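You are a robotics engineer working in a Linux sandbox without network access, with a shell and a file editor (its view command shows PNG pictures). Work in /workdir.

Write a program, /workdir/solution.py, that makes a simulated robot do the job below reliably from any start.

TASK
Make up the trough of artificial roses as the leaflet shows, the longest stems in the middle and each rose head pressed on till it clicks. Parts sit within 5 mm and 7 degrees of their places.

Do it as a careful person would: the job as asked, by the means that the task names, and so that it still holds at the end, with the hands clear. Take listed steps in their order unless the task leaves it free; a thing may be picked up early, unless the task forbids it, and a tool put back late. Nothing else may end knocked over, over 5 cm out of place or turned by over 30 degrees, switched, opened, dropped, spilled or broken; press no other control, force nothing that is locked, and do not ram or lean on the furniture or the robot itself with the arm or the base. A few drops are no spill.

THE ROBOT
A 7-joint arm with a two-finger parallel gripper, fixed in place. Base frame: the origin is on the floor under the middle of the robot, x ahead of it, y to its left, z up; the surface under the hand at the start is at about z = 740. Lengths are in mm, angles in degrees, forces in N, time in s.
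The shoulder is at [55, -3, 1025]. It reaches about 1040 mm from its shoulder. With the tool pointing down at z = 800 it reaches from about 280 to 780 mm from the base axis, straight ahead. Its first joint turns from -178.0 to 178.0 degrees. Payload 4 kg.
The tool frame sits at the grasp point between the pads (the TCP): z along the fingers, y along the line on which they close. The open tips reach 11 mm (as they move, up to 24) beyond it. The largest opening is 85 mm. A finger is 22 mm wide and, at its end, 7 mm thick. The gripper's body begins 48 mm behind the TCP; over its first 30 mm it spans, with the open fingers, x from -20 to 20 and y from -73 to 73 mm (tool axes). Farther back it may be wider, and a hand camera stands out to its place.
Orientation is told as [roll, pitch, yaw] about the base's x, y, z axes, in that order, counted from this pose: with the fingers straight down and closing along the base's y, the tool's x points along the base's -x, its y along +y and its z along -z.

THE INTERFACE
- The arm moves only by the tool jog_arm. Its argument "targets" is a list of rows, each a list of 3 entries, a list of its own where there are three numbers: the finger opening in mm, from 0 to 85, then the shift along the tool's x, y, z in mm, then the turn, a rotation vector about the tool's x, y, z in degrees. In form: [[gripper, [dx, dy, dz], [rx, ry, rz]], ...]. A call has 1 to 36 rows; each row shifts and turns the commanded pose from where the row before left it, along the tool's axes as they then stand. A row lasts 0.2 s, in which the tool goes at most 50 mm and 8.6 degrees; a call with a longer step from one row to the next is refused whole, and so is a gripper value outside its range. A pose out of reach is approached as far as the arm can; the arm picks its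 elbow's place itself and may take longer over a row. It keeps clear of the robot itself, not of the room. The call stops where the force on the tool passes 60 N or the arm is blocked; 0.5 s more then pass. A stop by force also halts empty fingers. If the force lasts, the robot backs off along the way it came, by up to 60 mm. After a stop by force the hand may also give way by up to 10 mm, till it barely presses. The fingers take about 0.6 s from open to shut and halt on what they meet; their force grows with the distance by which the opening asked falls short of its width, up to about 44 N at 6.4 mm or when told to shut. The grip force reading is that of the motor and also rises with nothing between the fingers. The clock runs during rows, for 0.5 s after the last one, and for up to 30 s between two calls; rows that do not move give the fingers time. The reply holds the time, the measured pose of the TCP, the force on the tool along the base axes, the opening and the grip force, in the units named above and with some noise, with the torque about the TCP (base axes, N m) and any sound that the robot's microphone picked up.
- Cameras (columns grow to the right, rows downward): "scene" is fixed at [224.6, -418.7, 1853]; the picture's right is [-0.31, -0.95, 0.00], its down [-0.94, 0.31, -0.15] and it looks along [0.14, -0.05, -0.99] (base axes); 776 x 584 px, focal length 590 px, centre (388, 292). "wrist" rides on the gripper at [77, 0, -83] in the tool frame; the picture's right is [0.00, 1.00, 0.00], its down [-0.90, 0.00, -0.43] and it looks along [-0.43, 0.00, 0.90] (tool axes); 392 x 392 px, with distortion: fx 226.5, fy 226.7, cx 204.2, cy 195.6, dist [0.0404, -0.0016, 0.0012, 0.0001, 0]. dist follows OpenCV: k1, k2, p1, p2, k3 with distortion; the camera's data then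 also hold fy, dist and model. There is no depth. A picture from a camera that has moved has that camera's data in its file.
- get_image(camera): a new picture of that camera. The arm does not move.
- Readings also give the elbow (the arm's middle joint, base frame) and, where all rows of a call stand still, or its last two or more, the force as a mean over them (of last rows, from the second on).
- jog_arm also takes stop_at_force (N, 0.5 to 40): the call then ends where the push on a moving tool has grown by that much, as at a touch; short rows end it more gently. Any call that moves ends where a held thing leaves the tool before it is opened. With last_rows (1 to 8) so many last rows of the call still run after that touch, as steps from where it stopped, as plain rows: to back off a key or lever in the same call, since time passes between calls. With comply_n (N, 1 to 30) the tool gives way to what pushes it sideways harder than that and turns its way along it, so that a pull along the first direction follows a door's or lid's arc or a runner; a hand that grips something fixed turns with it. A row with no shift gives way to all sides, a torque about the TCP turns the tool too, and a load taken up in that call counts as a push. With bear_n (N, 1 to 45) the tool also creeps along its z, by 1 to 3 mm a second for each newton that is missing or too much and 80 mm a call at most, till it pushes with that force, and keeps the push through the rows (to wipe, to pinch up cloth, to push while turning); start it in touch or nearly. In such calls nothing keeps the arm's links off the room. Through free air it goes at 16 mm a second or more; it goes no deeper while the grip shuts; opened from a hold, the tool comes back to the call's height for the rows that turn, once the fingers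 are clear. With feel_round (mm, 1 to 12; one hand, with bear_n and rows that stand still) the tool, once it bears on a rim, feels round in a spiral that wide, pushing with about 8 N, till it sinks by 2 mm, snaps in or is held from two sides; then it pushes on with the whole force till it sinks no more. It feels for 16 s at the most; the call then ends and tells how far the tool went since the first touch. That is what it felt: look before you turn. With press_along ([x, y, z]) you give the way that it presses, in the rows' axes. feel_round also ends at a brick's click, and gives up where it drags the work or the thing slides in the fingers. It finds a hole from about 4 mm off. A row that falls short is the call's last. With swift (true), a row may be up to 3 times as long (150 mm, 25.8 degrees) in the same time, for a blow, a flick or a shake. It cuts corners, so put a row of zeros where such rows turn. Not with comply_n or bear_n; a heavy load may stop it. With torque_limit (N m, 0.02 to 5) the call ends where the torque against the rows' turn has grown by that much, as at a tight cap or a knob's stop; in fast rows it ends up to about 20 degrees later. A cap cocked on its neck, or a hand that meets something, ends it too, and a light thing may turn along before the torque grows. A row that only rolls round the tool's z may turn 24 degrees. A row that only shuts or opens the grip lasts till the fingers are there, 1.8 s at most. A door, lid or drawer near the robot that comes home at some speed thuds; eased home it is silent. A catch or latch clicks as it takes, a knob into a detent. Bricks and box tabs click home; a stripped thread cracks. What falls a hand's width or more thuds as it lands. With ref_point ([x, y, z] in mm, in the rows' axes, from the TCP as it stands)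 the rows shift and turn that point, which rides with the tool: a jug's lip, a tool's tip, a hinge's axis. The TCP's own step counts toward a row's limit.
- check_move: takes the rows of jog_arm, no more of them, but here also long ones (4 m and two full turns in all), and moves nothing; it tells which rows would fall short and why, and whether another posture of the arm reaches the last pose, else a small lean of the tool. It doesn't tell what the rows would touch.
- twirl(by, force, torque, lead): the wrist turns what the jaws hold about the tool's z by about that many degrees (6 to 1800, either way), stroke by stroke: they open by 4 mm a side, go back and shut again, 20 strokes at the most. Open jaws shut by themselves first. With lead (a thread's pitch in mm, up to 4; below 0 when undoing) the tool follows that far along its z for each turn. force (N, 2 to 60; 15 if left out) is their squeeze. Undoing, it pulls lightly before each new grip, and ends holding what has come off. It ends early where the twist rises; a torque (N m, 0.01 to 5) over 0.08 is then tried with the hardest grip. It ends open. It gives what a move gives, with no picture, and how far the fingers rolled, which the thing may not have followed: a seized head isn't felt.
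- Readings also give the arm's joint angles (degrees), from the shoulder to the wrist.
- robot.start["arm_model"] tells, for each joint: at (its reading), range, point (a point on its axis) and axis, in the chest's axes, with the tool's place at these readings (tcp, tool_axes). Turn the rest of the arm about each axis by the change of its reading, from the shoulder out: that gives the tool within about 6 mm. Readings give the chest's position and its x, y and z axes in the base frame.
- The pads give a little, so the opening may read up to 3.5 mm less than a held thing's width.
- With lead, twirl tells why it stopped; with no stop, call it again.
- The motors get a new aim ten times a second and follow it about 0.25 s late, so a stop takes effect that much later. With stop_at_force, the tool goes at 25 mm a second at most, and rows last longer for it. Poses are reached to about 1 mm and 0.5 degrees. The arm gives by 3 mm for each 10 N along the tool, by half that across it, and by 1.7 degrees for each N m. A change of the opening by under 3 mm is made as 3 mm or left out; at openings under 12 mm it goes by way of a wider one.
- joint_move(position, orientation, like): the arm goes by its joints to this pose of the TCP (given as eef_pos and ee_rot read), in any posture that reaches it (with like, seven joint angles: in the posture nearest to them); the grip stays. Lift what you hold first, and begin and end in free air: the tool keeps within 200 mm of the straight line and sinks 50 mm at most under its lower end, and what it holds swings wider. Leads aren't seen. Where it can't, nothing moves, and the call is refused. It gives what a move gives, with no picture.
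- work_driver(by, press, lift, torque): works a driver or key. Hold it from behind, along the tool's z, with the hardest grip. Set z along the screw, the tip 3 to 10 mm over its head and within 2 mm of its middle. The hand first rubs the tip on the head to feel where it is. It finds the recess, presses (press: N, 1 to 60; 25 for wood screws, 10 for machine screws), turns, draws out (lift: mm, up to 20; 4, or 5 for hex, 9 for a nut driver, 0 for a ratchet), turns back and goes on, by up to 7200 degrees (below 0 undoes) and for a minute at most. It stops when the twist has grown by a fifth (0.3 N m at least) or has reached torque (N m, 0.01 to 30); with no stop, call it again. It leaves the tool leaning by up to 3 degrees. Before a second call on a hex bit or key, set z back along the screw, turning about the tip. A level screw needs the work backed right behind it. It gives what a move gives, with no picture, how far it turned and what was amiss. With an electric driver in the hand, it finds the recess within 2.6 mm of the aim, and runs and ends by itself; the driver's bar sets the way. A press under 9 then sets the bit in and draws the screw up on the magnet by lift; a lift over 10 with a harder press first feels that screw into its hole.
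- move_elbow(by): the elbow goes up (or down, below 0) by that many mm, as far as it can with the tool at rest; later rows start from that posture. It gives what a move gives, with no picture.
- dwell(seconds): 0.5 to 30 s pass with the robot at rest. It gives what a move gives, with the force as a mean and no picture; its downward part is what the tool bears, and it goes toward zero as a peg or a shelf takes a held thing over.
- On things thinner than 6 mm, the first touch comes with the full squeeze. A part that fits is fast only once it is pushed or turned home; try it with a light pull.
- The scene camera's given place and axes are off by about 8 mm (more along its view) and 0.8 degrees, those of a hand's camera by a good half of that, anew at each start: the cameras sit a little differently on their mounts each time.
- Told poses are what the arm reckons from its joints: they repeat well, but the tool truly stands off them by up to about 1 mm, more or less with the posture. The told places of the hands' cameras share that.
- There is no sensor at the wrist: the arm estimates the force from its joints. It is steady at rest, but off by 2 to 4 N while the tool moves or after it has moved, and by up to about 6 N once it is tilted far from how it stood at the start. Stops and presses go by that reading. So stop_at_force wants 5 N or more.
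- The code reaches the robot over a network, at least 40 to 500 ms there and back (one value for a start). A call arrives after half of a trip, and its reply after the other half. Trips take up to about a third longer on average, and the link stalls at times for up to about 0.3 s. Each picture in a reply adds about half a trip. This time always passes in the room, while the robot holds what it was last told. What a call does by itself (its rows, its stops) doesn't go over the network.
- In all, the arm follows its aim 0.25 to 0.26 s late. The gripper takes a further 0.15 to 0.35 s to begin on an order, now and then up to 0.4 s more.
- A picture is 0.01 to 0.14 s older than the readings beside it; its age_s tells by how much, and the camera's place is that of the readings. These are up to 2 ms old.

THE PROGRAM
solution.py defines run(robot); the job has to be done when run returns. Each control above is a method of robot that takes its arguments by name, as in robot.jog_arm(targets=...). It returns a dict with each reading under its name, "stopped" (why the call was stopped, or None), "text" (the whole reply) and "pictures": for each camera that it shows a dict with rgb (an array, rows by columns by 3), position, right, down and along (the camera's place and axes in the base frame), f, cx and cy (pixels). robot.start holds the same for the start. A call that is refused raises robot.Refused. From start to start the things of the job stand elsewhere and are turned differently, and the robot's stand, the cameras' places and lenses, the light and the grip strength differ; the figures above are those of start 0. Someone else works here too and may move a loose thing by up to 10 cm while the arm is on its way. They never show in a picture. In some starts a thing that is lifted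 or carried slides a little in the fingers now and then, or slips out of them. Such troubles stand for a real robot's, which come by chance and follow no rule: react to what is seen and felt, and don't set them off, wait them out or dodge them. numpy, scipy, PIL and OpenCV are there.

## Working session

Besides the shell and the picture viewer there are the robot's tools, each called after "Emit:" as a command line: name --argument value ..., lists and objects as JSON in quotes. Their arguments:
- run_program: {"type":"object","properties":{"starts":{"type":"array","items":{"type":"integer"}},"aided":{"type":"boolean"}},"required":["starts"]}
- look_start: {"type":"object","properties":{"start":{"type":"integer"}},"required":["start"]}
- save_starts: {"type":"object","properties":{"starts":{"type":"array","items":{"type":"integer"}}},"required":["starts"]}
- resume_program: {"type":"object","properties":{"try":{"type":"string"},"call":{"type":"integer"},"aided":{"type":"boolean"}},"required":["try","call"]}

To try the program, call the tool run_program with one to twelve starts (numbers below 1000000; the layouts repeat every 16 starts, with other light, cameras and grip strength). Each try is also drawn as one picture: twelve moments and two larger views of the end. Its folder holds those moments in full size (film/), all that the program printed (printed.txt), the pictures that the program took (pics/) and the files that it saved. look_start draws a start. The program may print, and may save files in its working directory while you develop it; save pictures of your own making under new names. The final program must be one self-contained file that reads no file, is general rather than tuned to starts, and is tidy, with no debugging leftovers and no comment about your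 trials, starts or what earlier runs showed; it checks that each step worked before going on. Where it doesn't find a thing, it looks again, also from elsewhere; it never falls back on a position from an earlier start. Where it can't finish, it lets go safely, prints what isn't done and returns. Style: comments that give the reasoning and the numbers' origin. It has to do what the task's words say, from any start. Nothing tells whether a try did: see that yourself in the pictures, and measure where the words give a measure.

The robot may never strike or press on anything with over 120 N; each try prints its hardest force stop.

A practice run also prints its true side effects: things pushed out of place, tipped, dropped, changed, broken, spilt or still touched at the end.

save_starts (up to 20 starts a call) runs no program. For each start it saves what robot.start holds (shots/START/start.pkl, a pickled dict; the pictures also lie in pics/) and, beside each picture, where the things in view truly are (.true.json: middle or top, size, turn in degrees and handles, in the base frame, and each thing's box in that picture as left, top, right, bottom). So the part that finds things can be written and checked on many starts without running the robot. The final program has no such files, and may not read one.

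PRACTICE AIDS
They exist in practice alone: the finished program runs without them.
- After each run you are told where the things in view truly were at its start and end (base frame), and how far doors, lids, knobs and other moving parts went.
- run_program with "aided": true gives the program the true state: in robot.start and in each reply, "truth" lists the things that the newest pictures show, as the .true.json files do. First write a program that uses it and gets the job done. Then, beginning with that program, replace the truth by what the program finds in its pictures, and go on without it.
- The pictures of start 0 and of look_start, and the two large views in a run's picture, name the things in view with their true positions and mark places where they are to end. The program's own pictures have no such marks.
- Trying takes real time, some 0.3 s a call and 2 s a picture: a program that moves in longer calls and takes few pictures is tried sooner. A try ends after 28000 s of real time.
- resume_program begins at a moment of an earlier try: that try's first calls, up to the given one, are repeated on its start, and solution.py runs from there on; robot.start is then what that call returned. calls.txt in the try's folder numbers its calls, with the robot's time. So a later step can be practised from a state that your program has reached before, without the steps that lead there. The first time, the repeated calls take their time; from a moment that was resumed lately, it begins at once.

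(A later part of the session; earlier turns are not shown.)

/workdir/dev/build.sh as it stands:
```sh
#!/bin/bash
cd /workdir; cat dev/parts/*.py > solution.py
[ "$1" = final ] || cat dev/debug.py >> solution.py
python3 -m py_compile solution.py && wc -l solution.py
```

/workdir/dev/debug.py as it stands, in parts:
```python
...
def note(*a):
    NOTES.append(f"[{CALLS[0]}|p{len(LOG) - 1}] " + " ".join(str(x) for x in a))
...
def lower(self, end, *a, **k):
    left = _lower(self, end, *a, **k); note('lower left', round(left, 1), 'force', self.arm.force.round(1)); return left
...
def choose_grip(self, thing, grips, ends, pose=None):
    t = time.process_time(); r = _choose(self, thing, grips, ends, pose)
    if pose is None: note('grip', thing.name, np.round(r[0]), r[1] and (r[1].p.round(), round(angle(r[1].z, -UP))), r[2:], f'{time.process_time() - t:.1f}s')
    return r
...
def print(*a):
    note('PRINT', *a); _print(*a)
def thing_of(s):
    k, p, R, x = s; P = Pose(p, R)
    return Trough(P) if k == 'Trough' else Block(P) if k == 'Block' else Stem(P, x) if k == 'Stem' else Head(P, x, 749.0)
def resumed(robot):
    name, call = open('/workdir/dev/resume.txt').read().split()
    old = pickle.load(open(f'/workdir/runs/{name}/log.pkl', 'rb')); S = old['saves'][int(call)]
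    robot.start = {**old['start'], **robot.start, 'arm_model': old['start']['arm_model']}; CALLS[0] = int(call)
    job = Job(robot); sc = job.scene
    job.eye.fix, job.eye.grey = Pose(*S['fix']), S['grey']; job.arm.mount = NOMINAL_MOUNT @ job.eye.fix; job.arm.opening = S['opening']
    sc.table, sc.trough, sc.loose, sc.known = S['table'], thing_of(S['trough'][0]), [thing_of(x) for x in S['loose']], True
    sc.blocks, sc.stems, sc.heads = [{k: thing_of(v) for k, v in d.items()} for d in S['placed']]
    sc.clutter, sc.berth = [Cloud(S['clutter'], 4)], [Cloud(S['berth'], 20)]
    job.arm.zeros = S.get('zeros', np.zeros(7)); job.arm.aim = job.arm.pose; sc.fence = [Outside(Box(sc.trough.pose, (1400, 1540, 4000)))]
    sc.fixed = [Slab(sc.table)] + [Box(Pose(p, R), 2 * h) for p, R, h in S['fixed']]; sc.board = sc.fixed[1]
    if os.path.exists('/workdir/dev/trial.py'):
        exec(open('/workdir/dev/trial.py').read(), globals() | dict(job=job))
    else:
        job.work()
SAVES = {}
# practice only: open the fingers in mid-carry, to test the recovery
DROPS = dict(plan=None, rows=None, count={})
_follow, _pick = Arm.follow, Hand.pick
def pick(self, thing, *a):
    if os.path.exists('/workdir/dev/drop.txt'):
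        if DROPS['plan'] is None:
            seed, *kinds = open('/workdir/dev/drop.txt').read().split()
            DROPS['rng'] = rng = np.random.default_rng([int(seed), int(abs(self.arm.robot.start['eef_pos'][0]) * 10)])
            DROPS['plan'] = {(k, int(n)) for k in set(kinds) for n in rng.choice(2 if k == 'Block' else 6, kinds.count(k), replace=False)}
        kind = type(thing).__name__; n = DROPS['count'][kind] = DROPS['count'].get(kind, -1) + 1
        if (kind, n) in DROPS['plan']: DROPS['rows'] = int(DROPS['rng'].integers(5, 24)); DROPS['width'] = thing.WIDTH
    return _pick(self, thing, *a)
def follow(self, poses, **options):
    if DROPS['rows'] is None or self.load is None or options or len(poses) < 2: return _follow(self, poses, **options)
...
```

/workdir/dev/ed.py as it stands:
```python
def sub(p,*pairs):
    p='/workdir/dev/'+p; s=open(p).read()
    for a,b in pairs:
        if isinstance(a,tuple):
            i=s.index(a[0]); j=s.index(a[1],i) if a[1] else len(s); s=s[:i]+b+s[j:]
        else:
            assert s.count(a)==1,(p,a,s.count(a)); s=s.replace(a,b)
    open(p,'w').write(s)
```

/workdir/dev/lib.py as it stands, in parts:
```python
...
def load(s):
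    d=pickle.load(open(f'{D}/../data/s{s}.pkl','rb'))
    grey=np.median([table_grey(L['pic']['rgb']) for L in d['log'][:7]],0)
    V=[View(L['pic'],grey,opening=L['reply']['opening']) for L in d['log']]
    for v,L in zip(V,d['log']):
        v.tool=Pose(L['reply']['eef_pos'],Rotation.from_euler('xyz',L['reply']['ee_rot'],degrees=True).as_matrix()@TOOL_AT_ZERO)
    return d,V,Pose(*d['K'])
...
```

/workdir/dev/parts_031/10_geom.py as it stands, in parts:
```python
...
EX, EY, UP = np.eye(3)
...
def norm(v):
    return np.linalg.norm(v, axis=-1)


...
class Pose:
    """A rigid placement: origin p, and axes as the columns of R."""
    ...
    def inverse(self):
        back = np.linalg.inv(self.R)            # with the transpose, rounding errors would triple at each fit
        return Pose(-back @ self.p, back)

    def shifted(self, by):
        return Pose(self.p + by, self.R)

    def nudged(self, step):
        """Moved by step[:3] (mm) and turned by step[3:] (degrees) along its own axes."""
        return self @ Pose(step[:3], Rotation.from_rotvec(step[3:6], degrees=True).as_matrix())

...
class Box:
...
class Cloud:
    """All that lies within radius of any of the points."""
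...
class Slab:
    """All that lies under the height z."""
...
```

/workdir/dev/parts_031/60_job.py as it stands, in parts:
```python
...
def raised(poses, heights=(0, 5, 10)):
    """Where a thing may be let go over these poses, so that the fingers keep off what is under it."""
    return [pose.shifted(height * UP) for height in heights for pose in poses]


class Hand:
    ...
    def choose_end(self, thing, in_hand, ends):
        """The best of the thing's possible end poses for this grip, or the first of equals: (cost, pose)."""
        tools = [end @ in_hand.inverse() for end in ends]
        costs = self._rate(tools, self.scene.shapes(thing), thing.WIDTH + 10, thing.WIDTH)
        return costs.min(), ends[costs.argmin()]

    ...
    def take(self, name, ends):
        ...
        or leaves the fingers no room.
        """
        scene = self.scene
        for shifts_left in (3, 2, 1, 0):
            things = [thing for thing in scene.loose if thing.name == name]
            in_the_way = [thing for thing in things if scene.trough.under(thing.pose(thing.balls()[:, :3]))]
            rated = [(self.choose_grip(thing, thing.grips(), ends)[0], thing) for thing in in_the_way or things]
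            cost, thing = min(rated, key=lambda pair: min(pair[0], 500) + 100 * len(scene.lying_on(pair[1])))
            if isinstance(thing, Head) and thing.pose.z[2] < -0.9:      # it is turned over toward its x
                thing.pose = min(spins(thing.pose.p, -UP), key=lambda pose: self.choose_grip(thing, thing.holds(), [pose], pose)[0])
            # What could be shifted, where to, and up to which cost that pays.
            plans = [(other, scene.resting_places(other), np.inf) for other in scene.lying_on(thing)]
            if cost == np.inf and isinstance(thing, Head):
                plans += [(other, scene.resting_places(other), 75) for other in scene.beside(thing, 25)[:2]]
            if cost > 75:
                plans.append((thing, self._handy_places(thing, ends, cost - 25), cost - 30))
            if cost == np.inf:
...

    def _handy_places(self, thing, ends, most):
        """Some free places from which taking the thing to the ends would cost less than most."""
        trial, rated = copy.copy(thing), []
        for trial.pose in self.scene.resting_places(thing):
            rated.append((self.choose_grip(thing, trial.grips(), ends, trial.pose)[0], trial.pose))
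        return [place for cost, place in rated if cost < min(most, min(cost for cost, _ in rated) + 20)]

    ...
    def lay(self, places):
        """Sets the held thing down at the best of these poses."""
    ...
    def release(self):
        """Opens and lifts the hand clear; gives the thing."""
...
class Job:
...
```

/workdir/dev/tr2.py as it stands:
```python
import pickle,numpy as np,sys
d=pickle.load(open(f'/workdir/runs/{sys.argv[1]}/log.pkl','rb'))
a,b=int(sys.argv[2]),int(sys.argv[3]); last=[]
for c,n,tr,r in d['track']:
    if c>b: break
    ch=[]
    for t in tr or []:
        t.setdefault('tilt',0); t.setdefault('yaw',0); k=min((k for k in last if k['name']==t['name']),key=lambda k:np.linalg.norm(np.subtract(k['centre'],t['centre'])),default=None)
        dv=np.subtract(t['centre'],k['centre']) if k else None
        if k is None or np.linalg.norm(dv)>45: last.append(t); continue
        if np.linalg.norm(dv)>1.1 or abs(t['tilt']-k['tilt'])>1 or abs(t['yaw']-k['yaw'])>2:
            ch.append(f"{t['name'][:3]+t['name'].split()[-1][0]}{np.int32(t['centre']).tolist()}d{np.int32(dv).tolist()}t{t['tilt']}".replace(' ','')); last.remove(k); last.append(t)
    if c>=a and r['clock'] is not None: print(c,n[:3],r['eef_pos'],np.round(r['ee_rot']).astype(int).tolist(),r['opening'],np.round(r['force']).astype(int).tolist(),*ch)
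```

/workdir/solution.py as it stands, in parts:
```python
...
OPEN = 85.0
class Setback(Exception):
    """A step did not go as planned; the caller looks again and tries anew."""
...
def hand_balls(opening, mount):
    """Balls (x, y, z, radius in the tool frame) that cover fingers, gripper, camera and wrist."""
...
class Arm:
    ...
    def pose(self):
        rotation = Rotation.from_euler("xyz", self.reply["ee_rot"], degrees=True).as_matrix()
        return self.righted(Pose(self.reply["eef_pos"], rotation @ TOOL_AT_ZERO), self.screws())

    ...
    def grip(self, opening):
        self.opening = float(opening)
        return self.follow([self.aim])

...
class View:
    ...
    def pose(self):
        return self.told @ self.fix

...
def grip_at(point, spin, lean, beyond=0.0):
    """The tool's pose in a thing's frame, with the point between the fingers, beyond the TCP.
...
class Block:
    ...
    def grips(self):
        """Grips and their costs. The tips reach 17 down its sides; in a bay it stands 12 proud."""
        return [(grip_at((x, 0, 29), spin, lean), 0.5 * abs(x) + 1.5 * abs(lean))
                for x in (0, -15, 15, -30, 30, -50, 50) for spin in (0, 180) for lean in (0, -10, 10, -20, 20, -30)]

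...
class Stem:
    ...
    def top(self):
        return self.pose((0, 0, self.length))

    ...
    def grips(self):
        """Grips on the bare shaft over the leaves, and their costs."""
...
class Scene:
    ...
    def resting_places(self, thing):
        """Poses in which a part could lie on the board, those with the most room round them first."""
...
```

```bash
cd /workdir; grep -n "def nudged" -A6 dev/parts/10_geom.py; python3 - <<'E'
import sys; sys.path.insert(0,'/workdir/dev')
from ed import sub
sub('parts/60_job.py',
('''            if isinstance(thing, Head) and thing.pose.z[2] < -0.9: ''','''            if isinstance(thing, Block) and thing.pose.z[2] < 0.7:
                self.tumble(thing)
                raise Setback(f"the {name} had to be rolled over")
            if isinstance(thing, Head) and thing.pose.z[2] < -0.9: '''),
('''    def _handy_places(self''','''    def tumble(self, block):
        """Rolls a block a quarter turn, so that its holes come nearer the top.

        It is set on an edge at 58 degrees, where the gripper still clears the board, and tips the rest of the way.
        """
        holes = block.pose.z
        block.pose = max((block.pose.nudged((0, 0, 0, roll, 0, 0)) for roll in (0, 90, 180, 270)), key=lambda pose: pose.z[2])
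        places = [place.nudged((0, 0, 9.5, 58 * way, 0, 0)) for place in self.scene.resting_places(block)
                  for way in (1, -1) if way * holes @ block.pose.y > -0.5]
        if not places:
            raise Setback(f"there is no place for the {block.name}")
        self.pick(block, block.grips, raised(places))
        self.lay(places)

    def _handy_places(self'''))
s=open('/workdir/dev/debug.py').read()
if 'tumble' not in s:
    s=s.replace("SAVES = {}\n",'''SAVES = {}
_seat = Job.seat_block; TUMBLES = [None]
def seat_block(self, bay):
    if os.path.exists('/workdir/dev/tumble.txt'):
        if TUMBLES[0] is None: TUMBLES[0] = 1 + int(abs(self.arm.robot.start['eef_pos'][0]) * 10) % 2; note('TUMBLES', TUMBLES)
        if TUMBLES[0]:
            TUMBLES[0] -= 1
            blocks = [b for b in self.scene.loose if isinstance(b, Block)]
            b = min(blocks, key=lambda b: norm(b.pose.p) + 1000 * (b.pose.z[2] > 0.7))
            b.pose = b.pose.nudged((0, 0, 0, 180, 0, 0)); self.hand.tumble(b); self.arm.grip(OPEN); self.scene.known = False
            return
    return _seat(self, bay)
Job.seat_block = seat_block
''',1)
    open('/workdir/dev/debug.py','w').write(s)
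E
touch dev/tumble.txt; echo "2 Head Head" > dev/drop.txt; dev/build.sh; python3 -c "import solution"; cat > /tmp/t.py <<'E'
import sys,pickle,types,time; sys.path.insert(0,'/workdir')
import solution as S, numpy as np
for run in ('033_start130','032_start121','032_start122','032_start127'):
    L=pickle.load(open(f'/workdir/runs/{run}/log.pkl','rb')); k=182 if '130' in run else min(L['saves']); Sv=L['saves'][k]
    job=S.Job(types.SimpleNamespace(start=L['start'])); sc=job.scene
    sc.table,sc.trough,sc.loose=Sv['table'],S.thing_of(Sv['trough'][0]),[S.thing_of(x) for x in Sv['loose']]
    sc.blocks,sc.stems,sc.heads=[{k:S.thing_of(v) for k,v in d.items()} for d in Sv['placed']]
    sc.clutter,sc.berth=[S.Cloud(Sv['clutter'],4)],[S.Cloud(Sv['berth'],20)]
    sc.fixed=[S.Slab(sc.table)]+[S.Box(S.Pose(p,R),2*h) for p,R,h in Sv['fixed']]; sc.board=sc.fixed[1]
    def pick(thing,grips,ends):
        t=time.time(); c,g,o=job.hand.choose_grip(thing,grips(),ends); print(run,len(ends),c,g and g.p,round(time.time()-t,1), g and job.hand.choose_end(thing,g.inverse(),ends)[1].p.round())
    job.hand.pick=pick; job.hand.lay=lambda p:None
    for b in sc.loose:
        if isinstance(b,S.Block): job.hand.tumble(b)
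E
python3 /tmp/t.py
```

```text
71:    def nudged(self, step):
72-        """Moved by step[:3] (mm) and turned by step[3:] (degrees) along its own axes."""
73-        return self @ Pose(step[:3], Rotation.from_rotvec(step[3:6], degrees=True).as_matrix())
74-
75-    def turn_to(self, other):
76-        return Rotation.from_matrix(self.R.T @ other.R).as_rotvec(degrees=True)
77-
2529 solution.py
033_start130 216 inf None 0.0 None
032_start121 216 19.799449498761476 [-30.   0.  29.] 0.1 [ 227. -452.  790.]
032_start121 156 35.083865219713005 [ 0.  0. 29.] 0.1 [ 199. -424.  790.]
032_start122 156 0.0 [ 0.  0. 29.] 0.2 [ 382. -156.  789.]
032_start122 216 4.441395969866413 [ 0.  0. 29.] 0.2 [ 382. -156.  789.]
032_start127 108 30.0 [ 0.  0. 29.] 0.1 [ 431. -227.  789.]
032_start127 216 0.0 [ 0.  0. 29.] 0.1 [ 424. -262.  789.]
```

```bash
cd /workdir; python3 - <<'E'
import sys; sys.path.insert(0,'/workdir/dev')
from ed import sub
sub('parts/60_job.py',
(('''        It is set on an edge at 58''','''    def _handy_places(self'''),'''        It is set on an edge at 58 degrees, where the gripper still clears the board, and tips the rest of the way.
        One that is too awkward for that is only shifted to a free place, for the next try.
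        """
        holes = block.pose.z
        block.pose = max((block.pose.nudged((0, 0, 0, roll, 0, 0)) for roll in (0, 90, 180, 270)), key=lambda pose: pose.z[2])
        flat = self.scene.resting_places(block)
        edgewise = [place.nudged((0, 0, 9.5, 58 * way, 0, 0)) for place in flat for way in (1, -1) if way * holes @ block.pose.y > -0.5]
        for grips, places in ((block.grips, edgewise), (block.holds, flat)):
            if places and self.choose_grip(block, grips(), raised(places))[1]:
                self.pick(block, grips, raised(places))
                return self.lay(places)
        raise Setback(f"the {block.name} can't be reached")

'''))
E
dev/build.sh; python3 /tmp/t.py | head -3
```

```text
2531 solution.py
033_start130 108 99.64213860700684 [50.  0. 29.] 0.2 [ 469. -243.  775.]
032_start121 216 19.799449498761476 [-30.   0.  29.] 0.1 [ 227. -452.  790.]
032_start121 156 35.083865219713005 [ 0.  0. 29.] 0.1 [ 199. -424.  790.]
```

Emit:
run_program --starts '[130,100,101,106,111,114]' --aided true

```text
start 130: the program ran to its end; ended at 1767 s after 1113 calls; force stops 0; side effects: none; picture: runs/034_start130/film.png
truly, at the start (base frame, mm): moss block middle [472.0, -214.0, 774.0], turned 24.0 degrees; moss block middle [683.0, -510.0, 765.0], turned -119.0 degrees; short stem middle [600.0, -42.0, 815.0], turned -135.0 degrees; medium stem middle [656.0, -96.0, 831.0], turned -135.0 degrees; long stem middle [660.0, -208.0, 845.0], turned -135.0 degrees; long stem middle [603.0, -149.0, 846.0], turned -135.0 degrees; medium stem middle [713.0, -153.0, 831.0], turned -135.0 degrees; short stem middle [547.0, -95.0, 815.0], turned -135.0 degrees; yellow rose head middle [290.0, -460.0, 787.0], turned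 -135.0 degrees; pink rose head middle [293.0, -569.0, 787.0], turned -135.0 degrees; white rose head middle [233.0, -403.0, 787.0], turned -135.0 degrees; white rose head middle [237.0, -513.0, 787.0], turned -135.0 degrees; pink rose head middle [180.0, -456.0, 787.0], turned -135.0 degrees; yellow rose head middle [346.0, -516.0, 787.0], turned -135.0 degrees
truly, at the end (base frame, mm): moss block middle [575.0, -325.0, 782.0], turned -135.0 degrees; moss block middle [465.0, -434.0, 782.0], turned -135.0 degrees; short stem middle [432.0, -469.0, 836.0], turned -91.0 degrees; medium stem middle [466.0, -437.0, 850.0], turned -164.0 degrees; long stem middle [498.0, -395.0, 865.0], turned 62.0 degrees; long stem middle [538.0, -365.0, 865.0], turned -173.0 degrees; medium stem middle [578.0, -322.0, 850.0], turned -46.0 degrees; short stem middle [607.0, -290.0, 835.0], turned 110.0 degrees; yellow rose head middle [427.0, -467.0, 910.0], turned -1.0 degrees; pink rose head middle [576.0, -325.0, 940.0], turned -75.0 degrees; white rose head middle [537.0, -362.0, 970.0], turned -75.0 degrees; white rose head middle [502.0, -397.0, 970.0], turned 75.0 degrees; pink rose head middle [464.0, -434.0, 940.0], turned 101.0 degrees; yellow rose head middle [611.0, -289.0, 910.0], turned 45.0 degrees; flower trough middle [519.0, -379.0, 772.0], turned -135.0 degrees; flower kit board middle [484.0, -343.0, 758.0], turned -135.0 degrees
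Setback: a move ended early: DROPPED.
Setback: the pink rose head is not where it was.
Setback: a move ended early: DROPPED.
The trough is made up.
pics 278 calls 1113 cpu 274 wall 2403 clock 1763.3

start 100: the program ran to its end; ended at 2561 s after 1462 calls; force stops 0; side effects: none; picture: runs/034_start100/film.png
truly, at the start (base frame, mm): moss block middle [368.0, -354.0, 774.0], turned -44.0 degrees; moss block middle [640.0, -504.0, 770.0], turned 101.0 degrees; short stem middle [565.0, -77.0, 815.0], turned -135.0 degrees; medium stem middle [621.0, -131.0, 831.0], turned -135.0 degrees; long stem middle [752.0, -266.0, 758.0], turned -116.0 degrees; long stem middle [568.0, -184.0, 846.0], turned -135.0 degrees; medium stem middle [707.0, -220.0, 767.0], turned -14.0 degrees; short stem middle [491.0, -143.0, 764.0], turned 22.0 degrees; yellow rose head middle [255.0, -495.0, 787.0], turned -135.0 degrees; pink rose head middle [258.0, -605.0, 787.0], turned -135.0 degrees; white rose head middle [198.0, -438.0, 787.0], turned -135.0 degrees; white rose head middle [202.0, -548.0, 787.0], turned -135.0 degrees; pink rose head middle [145.0, -491.0, 787.0], turned -135.0 degrees; yellow rose head middle [311.0, -552.0, 787.0], turned -135.0 degrees; flower trough middle [486.0, -415.0, 772.0], turned -135.0 degrees; flower kit board middle [449.0, -378.0, 758.0], turned -135.0 degrees
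truly, at the end (base frame, mm): moss block middle [540.0, -360.0, 782.0], turned -135.0 degrees; moss block middle [430.0, -469.0, 782.0], turned 45.0 degrees; short stem middle [578.0, -320.0, 835.0], turned -44.0 degrees; medium stem middle [543.0, -358.0, 850.0], turned -55.0 degrees; long stem middle [470.0, -429.0, 865.0], turned -50.0 degrees; long stem middle [503.0, -401.0, 865.0], turned -175.0 degrees; medium stem middle [433.0, -465.0, 850.0], turned -44.0 degrees; short stem middle [395.0, -509.0, 835.0], turned -157.0 degrees; yellow rose head middle [576.0, -323.0, 910.0], turned -135.0 degrees; pink rose head middle [431.0, -468.0, 940.0], turned -105.0 degrees; white rose head middle [540.0, -451.0, 771.0], turned 154.0 degrees; white rose head middle [503.0, -397.0, 970.0], turned 17.0 degrees; pink rose head middle [540.0, -360.0, 940.0], turned -89.0 degrees; yellow rose head middle [394.0, -505.0, 910.0], turned -136.0 degrees; flower trough middle [485.0, -415.0, 772.0], turned -135.0 degrees; flower kit board middle [449.0, -378.0, 758.0], turned -135.0 degrees
Setback: a move ended early: stopped in row 4: the held thing left the tool; the commanded pose is now the measured one.
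Setback: a move ended early: DROPPED.
Setback: a move ended early: DROPPED.
Setback: the white rose head can't be reached.
Setback: the pictures lack: white rose head.
Setback: the pictures lack: white rose head.
Setback: the pictures lack: white rose head.
Setback: the white rose head can't be reached.
Setback: the white rose head is not where it was.
Not done: white rose head, the check of rose 1, the check of rose 2, the check of rose 3, the check of rose 4, the check of rose 5, the check of rose 6.
pics 383 calls 1462 cpu 371 wall 3270 clock 2552.0

start 101: the program ran to its end; ended at 3101 s after 1503 calls; force stops 0; side effects: none; picture: runs/034_start101/film.png
truly, at the start (base frame, mm): moss block middle [286.0, -416.0, 774.0], turned -146.0 degrees; moss block middle [377.0, -653.0, 774.0], turned -135.0 degrees; short stem middle [546.0, -131.0, 751.0], turned -42.0 degrees; medium stem middle [445.0, -111.0, 758.0], turned 160.0 degrees; long stem middle [519.0, -349.0, 845.0], turned -135.0 degrees; long stem middle [463.0, -292.0, 846.0], turned -135.0 degrees; medium stem middle [594.0, -336.0, 767.0], turned -117.0 degrees; short stem middle [372.0, -279.0, 765.0], turned -104.0 degrees; yellow rose head middle [148.0, -601.0, 787.0], turned -135.0 degrees; pink rose head middle [152.0, -711.0, 787.0], turned -135.0 degrees; white rose head middle [92.0, -544.0, 787.0], turned -135.0 degrees; white rose head middle [95.0, -654.0, 787.0], turned -135.0 degrees; pink rose head middle [39.0, -598.0, 787.0], turned -135.0 degrees; yellow rose head middle [205.0, -658.0, 787.0], turned -135.0 degrees; flower kit board middle [343.0, -484.0, 758.0], turned -135.0 degrees; flower trough middle [380.0, -521.0, 772.0], turned -135.0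 degrees
truly, at the end (base frame, mm): moss block middle [430.0, -465.0, 782.0], turned 45.0 degrees; moss block middle [322.0, -577.0, 782.0], turned -134.0 degrees; short stem middle [466.0, -432.0, 836.0], turned -154.0 degrees; medium stem middle [426.0, -464.0, 850.0], turned 72.0 degrees; long stem middle [392.0, -498.0, 865.0], turned 51.0 degrees; long stem middle [355.0, -537.0, 865.0], turned 46.0 degrees; medium stem middle [326.0, -575.0, 850.0], turned -64.0 degrees; short stem middle [288.0, -611.0, 835.0], turned -49.0 degrees; yellow rose head middle [463.0, -428.0, 910.0], turned 26.0 degrees; pink rose head middle [152.0, -711.0, 787.0], turned -135.0 degrees; white rose head middle [92.0, -544.0, 787.0], turned -135.0 degrees; white rose head middle [95.0, -654.0, 787.0], turned -135.0 degrees; pink rose head middle [39.0, -598.0, 787.0], turned -135.0 degrees; yellow rose head middle [415.0, -681.0, 764.0], turned -133.0 degrees
truly, parts that move: pedal bin lid turns from 0 (shut) to 94 (open) degrees: -0 at the start, -0 to -0 on the way, -0 at the end
Setback: a move ended early: DROPPED.
Setback: a move ended early: DROPPED.
Setback: the pictures lack: yellow rose head.
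Setback: the pictures lack: yellow rose head.
Setback: the yellow rose head is not where it was.
Setback: the yellow rose head can't be reached.
Setback: the pictures lack: yellow rose head.
Setback: the pictures lack: yellow rose head.
Setback: the pictures lack: yellow rose head.
Setback: the pictures lack: yellow rose head.
Not done: yellow rose head, pink rose head, pink rose head, white rose head, white rose head, the check of rose 1, the check of rose 2, the check of rose 3, the check of rose 4, the check of rose 5, the check of rose 6.
pics 419 calls 1503 cpu 474 wall 3613 clock 3091.9

start 106: the program ran to its end; ended at 2306 s after 1243 calls; force stops 0; side effects: none; picture: runs/034_start106/film.png
truly, at the start (base frame, mm): moss block middle [432.0, -5.0, 774.0], turned -96.0 degrees; moss block middle [628.0, -195.0, 774.0], turned -90.0 degrees; short stem middle [354.0, 195.0, 815.0], turned -90.0 degrees; medium stem middle [432.0, 196.0, 831.0], turned -90.0 degrees; long stem middle [633.0, 169.0, 764.0], turned 111.0 degrees; long stem middle [431.0, 122.0, 846.0], turned -90.0 degrees; medium stem middle [512.0, 196.0, 831.0], turned -90.0 degrees; short stem middle [354.0, 120.0, 815.0], turned -90.0 degrees; yellow rose head middle [430.0, -320.0, 787.0], turned -90.0 degrees; pink rose head middle [510.0, -395.0, 787.0], turned -90.0 degrees; white rose head middle [350.0, -320.0, 787.0], turned -90.0 degrees; white rose head middle [430.0, -395.0, 787.0], turned -90.0 degrees; pink rose head middle [350.0, -395.0, 787.0], turned -90.0 degrees; yellow rose head middle [510.0, -320.0, 787.0], turned -90.0 degrees; flower trough middle [537.0, -100.0, 772.0], turned -90.0 degrees; flower kit board middle [485.0, -100.0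, 758.0], turned -90.0 degrees
truly, at the end (base frame, mm): moss block middle [536.0, -177.0, 782.0], turned -90.0 degrees; moss block middle [537.0, -23.0, 782.0], turned -90.0 degrees; short stem middle [534.0, -226.0, 835.0], turned 28.0 degrees; medium stem middle [541.0, -23.0, 850.0], turned -92.0 degrees; long stem middle [535.0, -126.0, 866.0], turned 122.0 degrees; long stem middle [534.0, -74.0, 866.0], turned 30.0 degrees; medium stem middle [535.0, -180.0, 850.0], turned 156.0 degrees; short stem middle [532.0, 27.0, 835.0], turned 107.0 degrees; yellow rose head middle [536.0, 29.0, 910.0], turned -90.0 degrees; pink rose head middle [510.0, -395.0, 787.0], turned -90.0 degrees; white rose head middle [350.0, -320.0, 787.0], turned -90.0 degrees; white rose head middle [430.0, -395.0, 787.0], turned -90.0 degrees; pink rose head middle [350.0, -395.0, 787.0], turned -90.0 degrees; yellow rose head middle [472.0, -137.0, 774.0], turned 0.0 degrees; flower trough middle [537.0, -100.0, 772.0], turned -90.0 degrees; flower kit board middle [485.0, -100.0, 758.0], turned -90.0 degrees
Setback: a move ended early: DROPPED.
Setback: the pictures lack: white rose head.
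Setback: a move ended early: DROPPED.
Setback: the yellow rose head can't be reached.
Setback: the yellow rose head can't be reached.
Setback: the yellow rose head is not where it was.
Setback: the yellow rose head can't be reached.
Setback: the yellow rose head is not where it was.
Not done: yellow rose head, pink rose head, pink rose head, white rose head, white rose head, the check of rose 1, the check of rose 2, the check of rose 3, the check of rose 4, the check of rose 5, the check of rose 6.
pics 347 calls 1243 cpu 257 wall 2806 clock 2300.0

start 111: the program ran to its end; ended at 1943 s after 1281 calls; force stops 0; side effects: none; picture: runs/034_start111/film.png
truly, at the start (base frame, mm): moss block middle [375.0, -320.0, 774.0], turned 8.0 degrees; moss block middle [620.0, -484.0, 772.0], turned -40.0 degrees; short stem middle [565.0, -77.0, 815.0], turned -135.0 degrees; medium stem middle [621.0, -131.0, 831.0], turned -135.0 degrees; long stem middle [625.0, -243.0, 845.0], turned -135.0 degrees; long stem middle [568.0, -184.0, 846.0], turned -135.0 degrees; medium stem middle [677.0, -188.0, 831.0], turned -135.0 degrees; short stem middle [512.0, -130.0, 815.0], turned -135.0 degrees; yellow rose head middle [254.0, -495.0, 787.0], turned -135.0 degrees; pink rose head middle [258.0, -605.0, 787.0], turned -135.0 degrees; white rose head middle [198.0, -438.0, 787.0], turned -135.0 degrees; white rose head middle [201.0, -548.0, 787.0], turned -135.0 degrees; pink rose head middle [145.0, -491.0, 787.0], turned -135.0 degrees; yellow rose head middle [311.0, -552.0, 787.0], turned -135.0 degrees; flower trough middle [486.0, -415.0, 772.0], turned -135.0 degrees; flower kit board middle [449.0, -378.0, 758.0], turned -135.0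 degrees
truly, at the end (base frame, mm): moss block middle [540.0, -359.0, 782.0], turned 45.0 degrees; moss block middle [429.0, -470.0, 782.0], turned -135.0 degrees; short stem middle [392.0, -509.0, 836.0], turned 141.0 degrees; medium stem middle [427.0, -473.0, 850.0], turned 150.0 degrees; long stem middle [500.0, -394.0, 865.0], turned 64.0 degrees; long stem middle [470.0, -432.0, 865.0], turned -70.0 degrees; medium stem middle [544.0, -359.0, 850.0], turned -90.0 degrees; short stem middle [574.0, -320.0, 835.0], turned 41.0 degrees; yellow rose head middle [576.0, -323.0, 910.0], turned 1.0 degrees; pink rose head middle [540.0, -359.0, 940.0], turned 90.0 degrees; white rose head middle [467.0, -434.0, 970.0], turned -90.0 degrees; white rose head middle [504.0, -396.0, 970.0], turned -89.0 degrees; pink rose head middle [429.0, -470.0, 940.0], turned -108.0 degrees; yellow rose head middle [396.0, -506.0, 910.0], turned -110.0 degrees; flower trough middle [485.0, -415.0, 772.0], turned -135.0 degrees; flower kit board middle [449.0, -378.0, 758.0], turned -135.0 degrees
Setback: the moss block is not where it was.
Setback: a move ended early: DROPPED.
Setback: the pictures lack: yellow rose head.
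Setback: the pictures lack: yellow rose head.
Setback: a move ended early: DROPPED.
The trough is made up.
pics 322 calls 1281 cpu 249 wall 2529 clock 1937.8

start 114: the program ran to its end; ended at 1460 s after 972 calls; force stops 0; side effects: none; picture: runs/034_start114/film.png
truly, at the start (base frame, mm): moss block middle [472.0, -214.0, 774.0], turned 24.0 degrees; moss block middle [683.0, -510.0, 765.0], turned -119.0 degrees; short stem middle [600.0, -42.0, 815.0], turned -135.0 degrees; medium stem middle [656.0, -96.0, 831.0], turned -135.0 degrees; long stem middle [660.0, -208.0, 845.0], turned -135.0 degrees; long stem middle [603.0, -149.0, 846.0], turned -135.0 degrees; medium stem middle [713.0, -153.0, 831.0], turned -135.0 degrees; short stem middle [547.0, -95.0, 815.0], turned -135.0 degrees; yellow rose head middle [290.0, -460.0, 787.0], turned -135.0 degrees; pink rose head middle [293.0, -569.0, 787.0], turned -135.0 degrees; white rose head middle [233.0, -403.0, 787.0], turned -135.0 degrees; white rose head middle [237.0, -513.0, 787.0], turned -135.0 degrees; pink rose head middle [180.0, -456.0, 787.0], turned -135.0 degrees; yellow rose head middle [346.0, -516.0, 787.0], turned -135.0 degrees
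truly, at the end (base frame, mm): moss block middle [575.0, -325.0, 782.0], turned 45.0 degrees; moss block middle [466.0, -435.0, 782.0], turned -135.0 degrees; short stem middle [428.0, -475.0, 836.0], turned 155.0 degrees; medium stem middle [576.0, -329.0, 850.0], turned -174.0 degrees; long stem middle [498.0, -397.0, 865.0], turned 61.0 degrees; long stem middle [539.0, -366.0, 865.0], turned -178.0 degrees; medium stem middle [464.0, -439.0, 850.0], turned 155.0 degrees; short stem middle [615.0, -290.0, 835.0], turned -116.0 degrees; yellow rose head middle [430.0, -469.0, 910.0], turned 42.0 degrees; pink rose head middle [575.0, -325.0, 940.0], turned -75.0 degrees; white rose head middle [502.0, -399.0, 970.0], turned -90.0 degrees; white rose head middle [539.0, -362.0, 970.0], turned -75.0 degrees; pink rose head middle [465.0, -436.0, 940.0], turned -120.0 degrees; yellow rose head middle [611.0, -288.0, 910.0], turned -135.0 degrees; flower trough middle [520.0, -379.0, 772.0], turned -135.0 degrees; flower kit board middle [484.0, -343.0, 758.0], turned -135.0 degrees
Setback: the moss block is not where it was.
Setback: a move ended early: DROPPED.
Setback: a move ended early: DROPPED.
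The trough is made up.
pics 244 calls 972 cpu 222 wall 2019 clock 1454.5
```

```bash
cd /workdir; for s in 130 100 101 106 111 114; do echo == $s; awk '/===== plant_stem/{exit} 1' runs/034_start$s/notes.txt | grep -E "TUMBLES|^    moss|PRINT|lower left|left the tool|force on" | cut -c1-110 | tr '\n' '|' | sed 's/    moss block//g; s/force \[[^]]*\]//g'; echo; done
```

```text
== 130
 err[ 1.4  0.9 -0.1] t2.5/0 | err[0.7 1.4 1.6] t0.0/0 |[72|p23] TUMBLES [2]|[95|p27] lower left -0.8 | err[-0.   0.7  0.2] t0.0/0 | err[ 1.3  0.3 -0.3] t2.6/0 |[171|p48] lower left -0.6 | err[-0.2  0.9  0.6] t0.0/0 | err[1.1 0.6 0.4] t3.1/0 |[253|p71] lower left 0.1 |[285|p78] lower left 1.0 |[313|p84] lower left -0.1 |
== 100
 err[ 0.2 -0.7  0.3] t0.0/0 | err[ 0.3 -0.4 -1.3] t0.0/4 |[62|p19] TUMBLES [1]|[84|p23] lower left -0.8 | err[-1.  -1.3  3. ] t0.0/4 | err[-0.7 -0.3 -0.1] t0.0/0 |[162|p46] lower left 0.0 |[187|p52] jog_arm stopped in row 4: the held thing left the tool; the commanded pose is now the measured one [|[187|p52] PRINT Setback: a move ended early: stopped in row 4: the held thing left the tool; the commanded pos| err[ 0.  -0.7 -1.2] t0.0/0 |[262|p75] lower left -0.1 |
== 101
 err[-0.7  0.5 -0. ] t0.0/0 | err[ 0.   0.4 -1.2] t0.0/0 |[68|p22] TUMBLES [1]|[90|p26] lower left -0.1 | err[-0.6 -0.2  0.8] t0.0/0 | err[-0.  -0.2  0. ] t3.4/0 |[182|p52] jog_arm stopped in row 26: the force on the tool changed by as much as was asked; the commanded pose|[182|p52] lower left 17.7 |[193|p56] lower left 0.1 |[224|p65] lower left 0.4 |
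== 106
 err[-0.2  0.8 -1.6] t0.0/0 | err[-2.2  1.1 -1.9] t3.6/0 |[79|p23] TUMBLES [2]|[103|p27] lower left -0.9 | err[-0.3  0.9 -1.2] t0.0/0 | err[-0.5  0.5  0. ] t0.0/0 |[181|p48] lower left -0.2 | err[-0.9  0.1  0.3] t0.0/0 | err[-0.5  0.9 -1. ] t0.0/0 |[269|p74] lower left -0.4 |[301|p83] lower left 0.4 |
== 111
 err[-0.2  1.1 -1.3] t6.1/5 | err[-1.5  0.6 -1.1] t0.0/0 |[68|p20] TUMBLES [2]|[76|p23] PRINT Setback: the moss block is not where it was.| err[ 0.3 -1.8  3.3] t0.0/5 | err[-2.1  0.1  0.9] t0.0/0 |[144|p44] lower left -0.8 | err[-0.8 -2.1 -3.2] t5.0/5 | err[-0.8 -0.1 -1.5] t0.0/0 |[225|p70] lower left -0.5 |[259|p79] lower left 0.3 |
== 114
 err[0.7 0.9 1. ] t0.0/0 | err[1.5 0.2 0.8] t3.6/0 |[68|p20] TUMBLES [1]|[89|p24] lower left -1.0 | err[ 0.8  0.3 -0. ] t0.0/0 | err[ 2.2 -0.1 -0.5] t3.8/0 |[168|p47] lower left -0.4 |[186|p53] PRINT Setback: the moss block is not where it was.| err[ 1.8 -0.1  0.5] t4.0/0 |[262|p77] lower left 0.1 |[289|p83] lower left -0.2 |
```

```bash
cd /workdir; python3 dev/tr2.py 034_start101 84 96 | cut -c1-200; grep -v "^    " runs/034_start101/notes.txt | sed -n 2,10p | cut -c1-150; ls runs/034_start101/pics | sed -n 45,58p | tr '\n' ' '
```

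```text
84 jog [287.9, -410.6, 852.6] [-9, 17, 169] 50.1 [1, 2, 0] mosb[297,-407,824]d[12,9,10]t19
85 mov [287.6, -409.3, 852.9] [-9, 17, 169] 50.1 [1, 1, -1] mosb[296,-406,825]d[-1,1,1]t19
86 jog [288.7, -403.7, 862.5] [-35, 16, 128] 50.1 [1, 0, -1] mosb[306,-398,839]d[10,8,14]t38
87 jog [227.1, -438.6, 837.6] [-58, 0, 94] 50.1 [0, 1, 1]
89 jog [225.5, -437.8, 829.0] [-58, 0, 94] 50.1 [-1, 0, 1] mosb[251,-435,814]d[-2,0,-8]t58
90 jog [225.9, -437.6, 803.9] [-58, 0, 94] 50.1 [0, 1, 0] mosb[251,-435,788]d[0,0,-26]t58
91 jog [225.9, -437.7, 804.0] [-58, 0, 94] 60.3 [0, 1, 0] mosb[281,-432,774]d[30,3,-14]t0
92 jog [225.9, -437.7, 804.0] [-58, 0, 94] 60.3 [0, 1, 0]
93 jog [187.2, -440.7, 827.7] [-58, 0, 94] 60.3 [-1, 1, 0]
94 jog [187.6, -440.6, 827.4] [-58, 0, 94] 85.2 [-1, 1, 0]
95 jog [189.3, -447.6, 916.6] [-38, 16, 113] 85.2 [0, 0, 1]
96 jog [191.9, -454.4, 1008.2] [-12, 16, 148] 85.2 [0, 0, 0]
[68|p22] ===== seat_block 0 clock 122.1
[68|p22] TUMBLES [1]
[68|p22] grip moss block 0.0 (array([ 0.,  0., 29.]), 0) (72,) 1.1s
[75|p24] measure 1 [23, 24] moss block err[-0.3  0.8  0.6] t0.0/0 q0.78 moved 0.9
[75|p24] grip moss block 0.0 (array([ 0.,  0., 29.]), 0) (72,) 1.1s
[79|p25] measure 2 [23, 24, 25, 25, 25] moss block err[-0.2  0.7  0.7] t0.0/0 q0.89 moved 0.2
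[90|p26] lower left -0.1 force [-0.5  1.2 -0.5]
[122|p36] measure 3 [27, 28, 29, 30, 31, 32, 33, 34, 35, 36] trough [ 379.4 -521.1  771.4] t0.0 q0.99 moved 0.1
[158|p46] survey table 739.5 zeros [-0.   -0.   -0.03  0.04 -0.01  0.06 -0.02] missing [] 
081_wrist.json 081_wrist.png 083_wrist.json 083_wrist.png 085_wrist.json 085_wrist.png 089_wrist.json 089_wrist.png 095_wrist.json 095_wrist.png 1000_wrist.json 1000_wrist.png 1003_wrist.json 1003_wrist.png 
```

```bash
cd /workdir; python3 - <<'E'
import sys; sys.path.insert(0,'/workdir')
import solution as S, numpy as np
for z in (29,33,36):
  for ang in (56,58,60,62,65):
    h=25*(np.cos(np.radians(ang))+np.sin(np.radians(ang)))
    tool=S.Pose((0,0,h)).nudged((0,0,0,ang,0,0))@S.grip_at((0,0,z),0,0)
    out=[]
    for op in (50,60):
        B=S.hand_balls(op,S.NOMINAL_MOUNT); g=tool(B[:,:3])[:,2]-B[:,3]; out+=[g.min().round(1),B[g.argmin()].round().tolist()]
    print(z,ang,out)
E
```

```text
29 56 [np.float64(12.6), [-11.0, 32.0, 21.0, 0.0], np.float64(9.6), [-11.0, 37.0, 19.0, 0.0]]
29 58 [np.float64(11.5), [-11.0, 32.0, 21.0, 0.0], np.float64(8.4), [-11.0, 37.0, 19.0, 0.0]]
29 60 [np.float64(8.9), [0.0, 50.0, -30.0, 11.0], np.float64(5.6), [0.0, 56.0, -32.0, 11.0]]
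29 62 [np.float64(5.9), [0.0, 50.0, -30.0, 11.0], np.float64(2.4), [0.0, 56.0, -32.0, 11.0]]
29 65 [np.float64(1.3), [0.0, 50.0, -30.0, 11.0], np.float64(-2.3), [0.0, 56.0, -32.0, 11.0]]
33 56 [np.float64(14.8), [-11.0, 32.0, 21.0, 0.0], np.float64(11.8), [-11.0, 37.0, 19.0, 0.0]]
33 58 [np.float64(13.6), [-11.0, 32.0, 21.0, 0.0], np.float64(10.5), [-11.0, 37.0, 19.0, 0.0]]
33 60 [np.float64(10.9), [0.0, 50.0, -30.0, 11.0], np.float64(7.6), [0.0, 56.0, -32.0, 11.0]]
33 62 [np.float64(7.8), [0.0, 50.0, -30.0, 11.0], np.float64(4.3), [0.0, 56.0, -32.0, 11.0]]
33 65 [np.float64(3.0), [0.0, 50.0, -30.0, 11.0], np.float64(-0.6), [0.0, 56.0, -32.0, 11.0]]
36 56 [np.float64(16.5), [-11.0, 32.0, 21.0, 0.0], np.float64(13.5), [-11.0, 37.0, 19.0, 0.0]]
36 58 [np.float64(15.2), [-11.0, 32.0, 21.0, 0.0], np.float64(12.1), [-11.0, 37.0, 19.0, 0.0]]
36 60 [np.float64(12.4), [0.0, 50.0, -30.0, 11.0], np.float64(9.1), [0.0, 56.0, -32.0, 11.0]]
36 62 [np.float64(9.2), [0.0, 50.0, -30.0, 11.0], np.float64(5.7), [0.0, 56.0, -32.0, 11.0]]
36 65 [np.float64(4.3), [0.0, 50.0, -30.0, 11.0], np.float64(0.7), [0.0, 56.0, -32.0, 11.0]]
```

```bash
cd /workdir; python3 - <<'E'
import sys; sys.path.insert(0,'/workdir/dev')
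from ed import sub
sub('parts/60_job.py',
(('''        It is set on an edge at 58''','''    def _handy_places(self'''),'''        It is set firmly on an edge at 60 degrees, where the gripper still clears the board, and tips
        the rest of the way. One that is too awkward for that is only shifted to a free place.
        """
        holes = block.pose.z
        block.pose = max((block.pose.nudged((0, 0, 0, roll, 0, 0)) for roll in (0, 90, 180, 270)), key=lambda pose: pose.z[2])
        flat = self.scene.resting_places(block)
        edgewise = [place.nudged((0, 0, 6, 60 * way, 0, 0)) for place in flat for way in (1, -1) if way * holes @ block.pose.y > -0.5]
        if not flat:
            raise Setback(f"there is no place for the {block.name}")
        if self.choose_grip(block, block.grips(), edgewise)[1]:
            self.pick(block, block.grips, edgewise)
            end = self.choose_end(block, self.in_hand, edgewise)[1]
            self.lower([end.shifted(25 * UP), end])
            self.release()
        else:
            self.pick(block, block.holds, raised(flat))
            self.lay(flat)

'''))
sub('debug.py',("    return _seat(self, bay)\n","    _seat(self, bay)\n    if os.path.exists('/workdir/dev/tumble.txt') and len(self.scene.blocks) == 2: self.steps = lambda: []\n"))
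E
rm dev/drop.txt; dev/build.sh; python3 -c "import solution"
```

```text
2537 solution.py
```

Emit:
run_program --starts '[101,106,111]' --aided true

```text
start 101: the program ran to its end; ended at 560 s after 302 calls; force stops 0; side effects: none; picture: runs/035_start101/film.png
truly, at the start (base frame, mm): moss block middle [286.0, -416.0, 774.0], turned -146.0 degrees; moss block middle [377.0, -653.0, 774.0], turned -135.0 degrees; short stem middle [546.0, -131.0, 751.0], turned -42.0 degrees; medium stem middle [445.0, -111.0, 758.0], turned 160.0 degrees; long stem middle [519.0, -349.0, 845.0], turned -135.0 degrees; long stem middle [463.0, -292.0, 846.0], turned -135.0 degrees; medium stem middle [594.0, -336.0, 767.0], turned -117.0 degrees; short stem middle [372.0, -279.0, 765.0], turned -104.0 degrees; yellow rose head middle [148.0, -601.0, 787.0], turned -135.0 degrees; pink rose head middle [152.0, -711.0, 787.0], turned -135.0 degrees; white rose head middle [92.0, -544.0, 787.0], turned -135.0 degrees; white rose head middle [95.0, -654.0, 787.0], turned -135.0 degrees; pink rose head middle [39.0, -598.0, 787.0], turned -135.0 degrees; yellow rose head middle [205.0, -658.0, 787.0], turned -135.0 degrees; flower kit board middle [343.0, -484.0, 758.0], turned -135.0 degrees; flower trough middle [380.0, -521.0, 772.0], turned -135.0 degrees
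truly, at the end (base frame, mm): moss block middle [324.0, -576.0, 782.0], turned -135.0 degrees; moss block middle [433.0, -467.0, 782.0], turned -135.0 degrees; short stem middle [546.0, -131.0, 751.0], turned -42.0 degrees; medium stem middle [445.0, -111.0, 758.0], turned 160.0 degrees; long stem middle [519.0, -349.0, 845.0], turned -135.0 degrees; long stem middle [462.0, -293.0, 845.0], turned -135.0 degrees; medium stem middle [594.0, -336.0, 767.0], turned -117.0 degrees; short stem middle [372.0, -279.0, 765.0], turned -104.0 degrees; yellow rose head middle [148.0, -601.0, 787.0], turned -135.0 degrees; pink rose head middle [152.0, -711.0, 787.0], turned -135.0 degrees; white rose head middle [92.0, -544.0, 787.0], turned -135.0 degrees; white rose head middle [95.0, -654.0, 787.0], turned -135.0 degrees; pink rose head middle [39.0, -598.0, 787.0], turned -135.0 degrees; yellow rose head middle [205.0, -658.0, 787.0], turned -135.0 degrees; flower trough middle [379.0, -521.0, 772.0], turned -135.0 degrees; flower kit board middle [343.0, -484.0, 758.0], turned -135.0 degrees
Setback: the moss block had to be rolled over.
The trough is made up.
pics 83 calls 302 cpu 68 wall 717 clock 553.7

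start 106: the program ran to its end; ended at 1113 s after 624 calls; force stops 0; side effects: none; picture: runs/035_start106/film.png
truly, at the start (base frame, mm): moss block middle [432.0, -5.0, 774.0], turned -96.0 degrees; moss block middle [628.0, -195.0, 774.0], turned -90.0 degrees; short stem middle [354.0, 195.0, 815.0], turned -90.0 degrees; medium stem middle [432.0, 196.0, 831.0], turned -90.0 degrees; long stem middle [633.0, 169.0, 764.0], turned 111.0 degrees; long stem middle [431.0, 122.0, 846.0], turned -90.0 degrees; medium stem middle [512.0, 196.0, 831.0], turned -90.0 degrees; short stem middle [354.0, 120.0, 815.0], turned -90.0 degrees; yellow rose head middle [430.0, -320.0, 787.0], turned -90.0 degrees; pink rose head middle [510.0, -395.0, 787.0], turned -90.0 degrees; white rose head middle [350.0, -320.0, 787.0], turned -90.0 degrees; white rose head middle [430.0, -395.0, 787.0], turned -90.0 degrees; pink rose head middle [350.0, -395.0, 787.0], turned -90.0 degrees; yellow rose head middle [510.0, -320.0, 787.0], turned -90.0 degrees; flower trough middle [537.0, -100.0, 772.0], turned -90.0 degrees; flower kit board middle [485.0, -100.0, 758.0], turned -90.0 degrees
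truly, at the end (base frame, mm): moss block middle [536.0, -177.0, 782.0], turned -90.0 degrees; moss block middle [535.0, -23.0, 782.0], turned -90.0 degrees; short stem middle [354.0, 195.0, 815.0], turned -90.0 degrees; medium stem middle [432.0, 196.0, 831.0], turned -90.0 degrees; long stem middle [633.0, 169.0, 764.0], turned 111.0 degrees; long stem middle [431.0, 122.0, 846.0], turned -90.0 degrees; medium stem middle [512.0, 196.0, 831.0], turned -90.0 degrees; short stem middle [354.0, 120.0, 815.0], turned -90.0 degrees; yellow rose head middle [430.0, -320.0, 787.0], turned -90.0 degrees; pink rose head middle [510.0, -395.0, 787.0], turned -90.0 degrees; white rose head middle [350.0, -320.0, 787.0], turned -90.0 degrees; white rose head middle [430.0, -395.0, 787.0], turned -90.0 degrees; pink rose head middle [350.0, -395.0, 787.0], turned -90.0 degrees; yellow rose head middle [510.0, -320.0, 787.0], turned -90.0 degrees; flower trough middle [536.0, -100.0, 772.0], turned -90.0 degrees; flower kit board middle [485.0, -100.0, 758.0], turned -90.0 degrees
Setback: the moss block is not where it was.
Setback: the moss block had to be rolled over.
Setback: the moss block had to be rolled over.
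Setback: the moss block had to be rolled over.
The trough is made up.
pics 181 calls 624 cpu 146 wall 1274 clock 1106.3

start 111: the program ran to its end; ended at 623 s after 450 calls; force stops 0; side effects: none; picture: runs/035_start111/film.png
truly, at the start (base frame, mm): moss block middle [375.0, -320.0, 774.0], turned 8.0 degrees; moss block middle [620.0, -484.0, 772.0], turned -40.0 degrees; short stem middle [565.0, -77.0, 815.0], turned -135.0 degrees; medium stem middle [621.0, -131.0, 831.0], turned -135.0 degrees; long stem middle [625.0, -243.0, 845.0], turned -135.0 degrees; long stem middle [568.0, -184.0, 846.0], turned -135.0 degrees; medium stem middle [677.0, -188.0, 831.0], turned -135.0 degrees; short stem middle [512.0, -130.0, 815.0], turned -135.0 degrees; yellow rose head middle [254.0, -495.0, 787.0], turned -135.0 degrees; pink rose head middle [258.0, -605.0, 787.0], turned -135.0 degrees; white rose head middle [198.0, -438.0, 787.0], turned -135.0 degrees; white rose head middle [201.0, -548.0, 787.0], turned -135.0 degrees; pink rose head middle [145.0, -491.0, 787.0], turned -135.0 degrees; yellow rose head middle [311.0, -552.0, 787.0], turned -135.0 degrees; flower trough middle [486.0, -415.0, 772.0], turned -135.0 degrees; flower kit board middle [449.0, -378.0, 758.0], turned -135.0 degrees
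truly, at the end (base frame, mm): moss block middle [430.0, -470.0, 782.0], turned 45.0 degrees; moss block middle [540.0, -360.0, 782.0], turned -135.0 degrees; short stem middle [565.0, -77.0, 815.0], turned -135.0 degrees; medium stem middle [621.0, -131.0, 831.0], turned -135.0 degrees; long stem middle [625.0, -243.0, 845.0], turned -135.0 degrees; long stem middle [568.0, -184.0, 846.0], turned -135.0 degrees; medium stem middle [677.0, -188.0, 831.0], turned -135.0 degrees; short stem middle [512.0, -130.0, 815.0], turned -135.0 degrees; yellow rose head middle [254.0, -495.0, 787.0], turned -135.0 degrees; pink rose head middle [258.0, -605.0, 787.0], turned -135.0 degrees; white rose head middle [198.0, -438.0, 787.0], turned -135.0 degrees; white rose head middle [201.0, -548.0, 787.0], turned -135.0 degrees; pink rose head middle [145.0, -491.0, 787.0], turned -135.0 degrees; yellow rose head middle [311.0, -552.0, 787.0], turned -135.0 degrees; flower trough middle [484.0, -415.0, 772.0], turned -135.0 degrees; flower kit board middle [449.0, -378.0, 758.0], turned -135.0 degrees
Setback: the moss block had to be rolled over.
Setback: the moss block had to be rolled over.
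The trough is made up.
pics 126 calls 450 cpu 114 wall 880 clock 618.6
```

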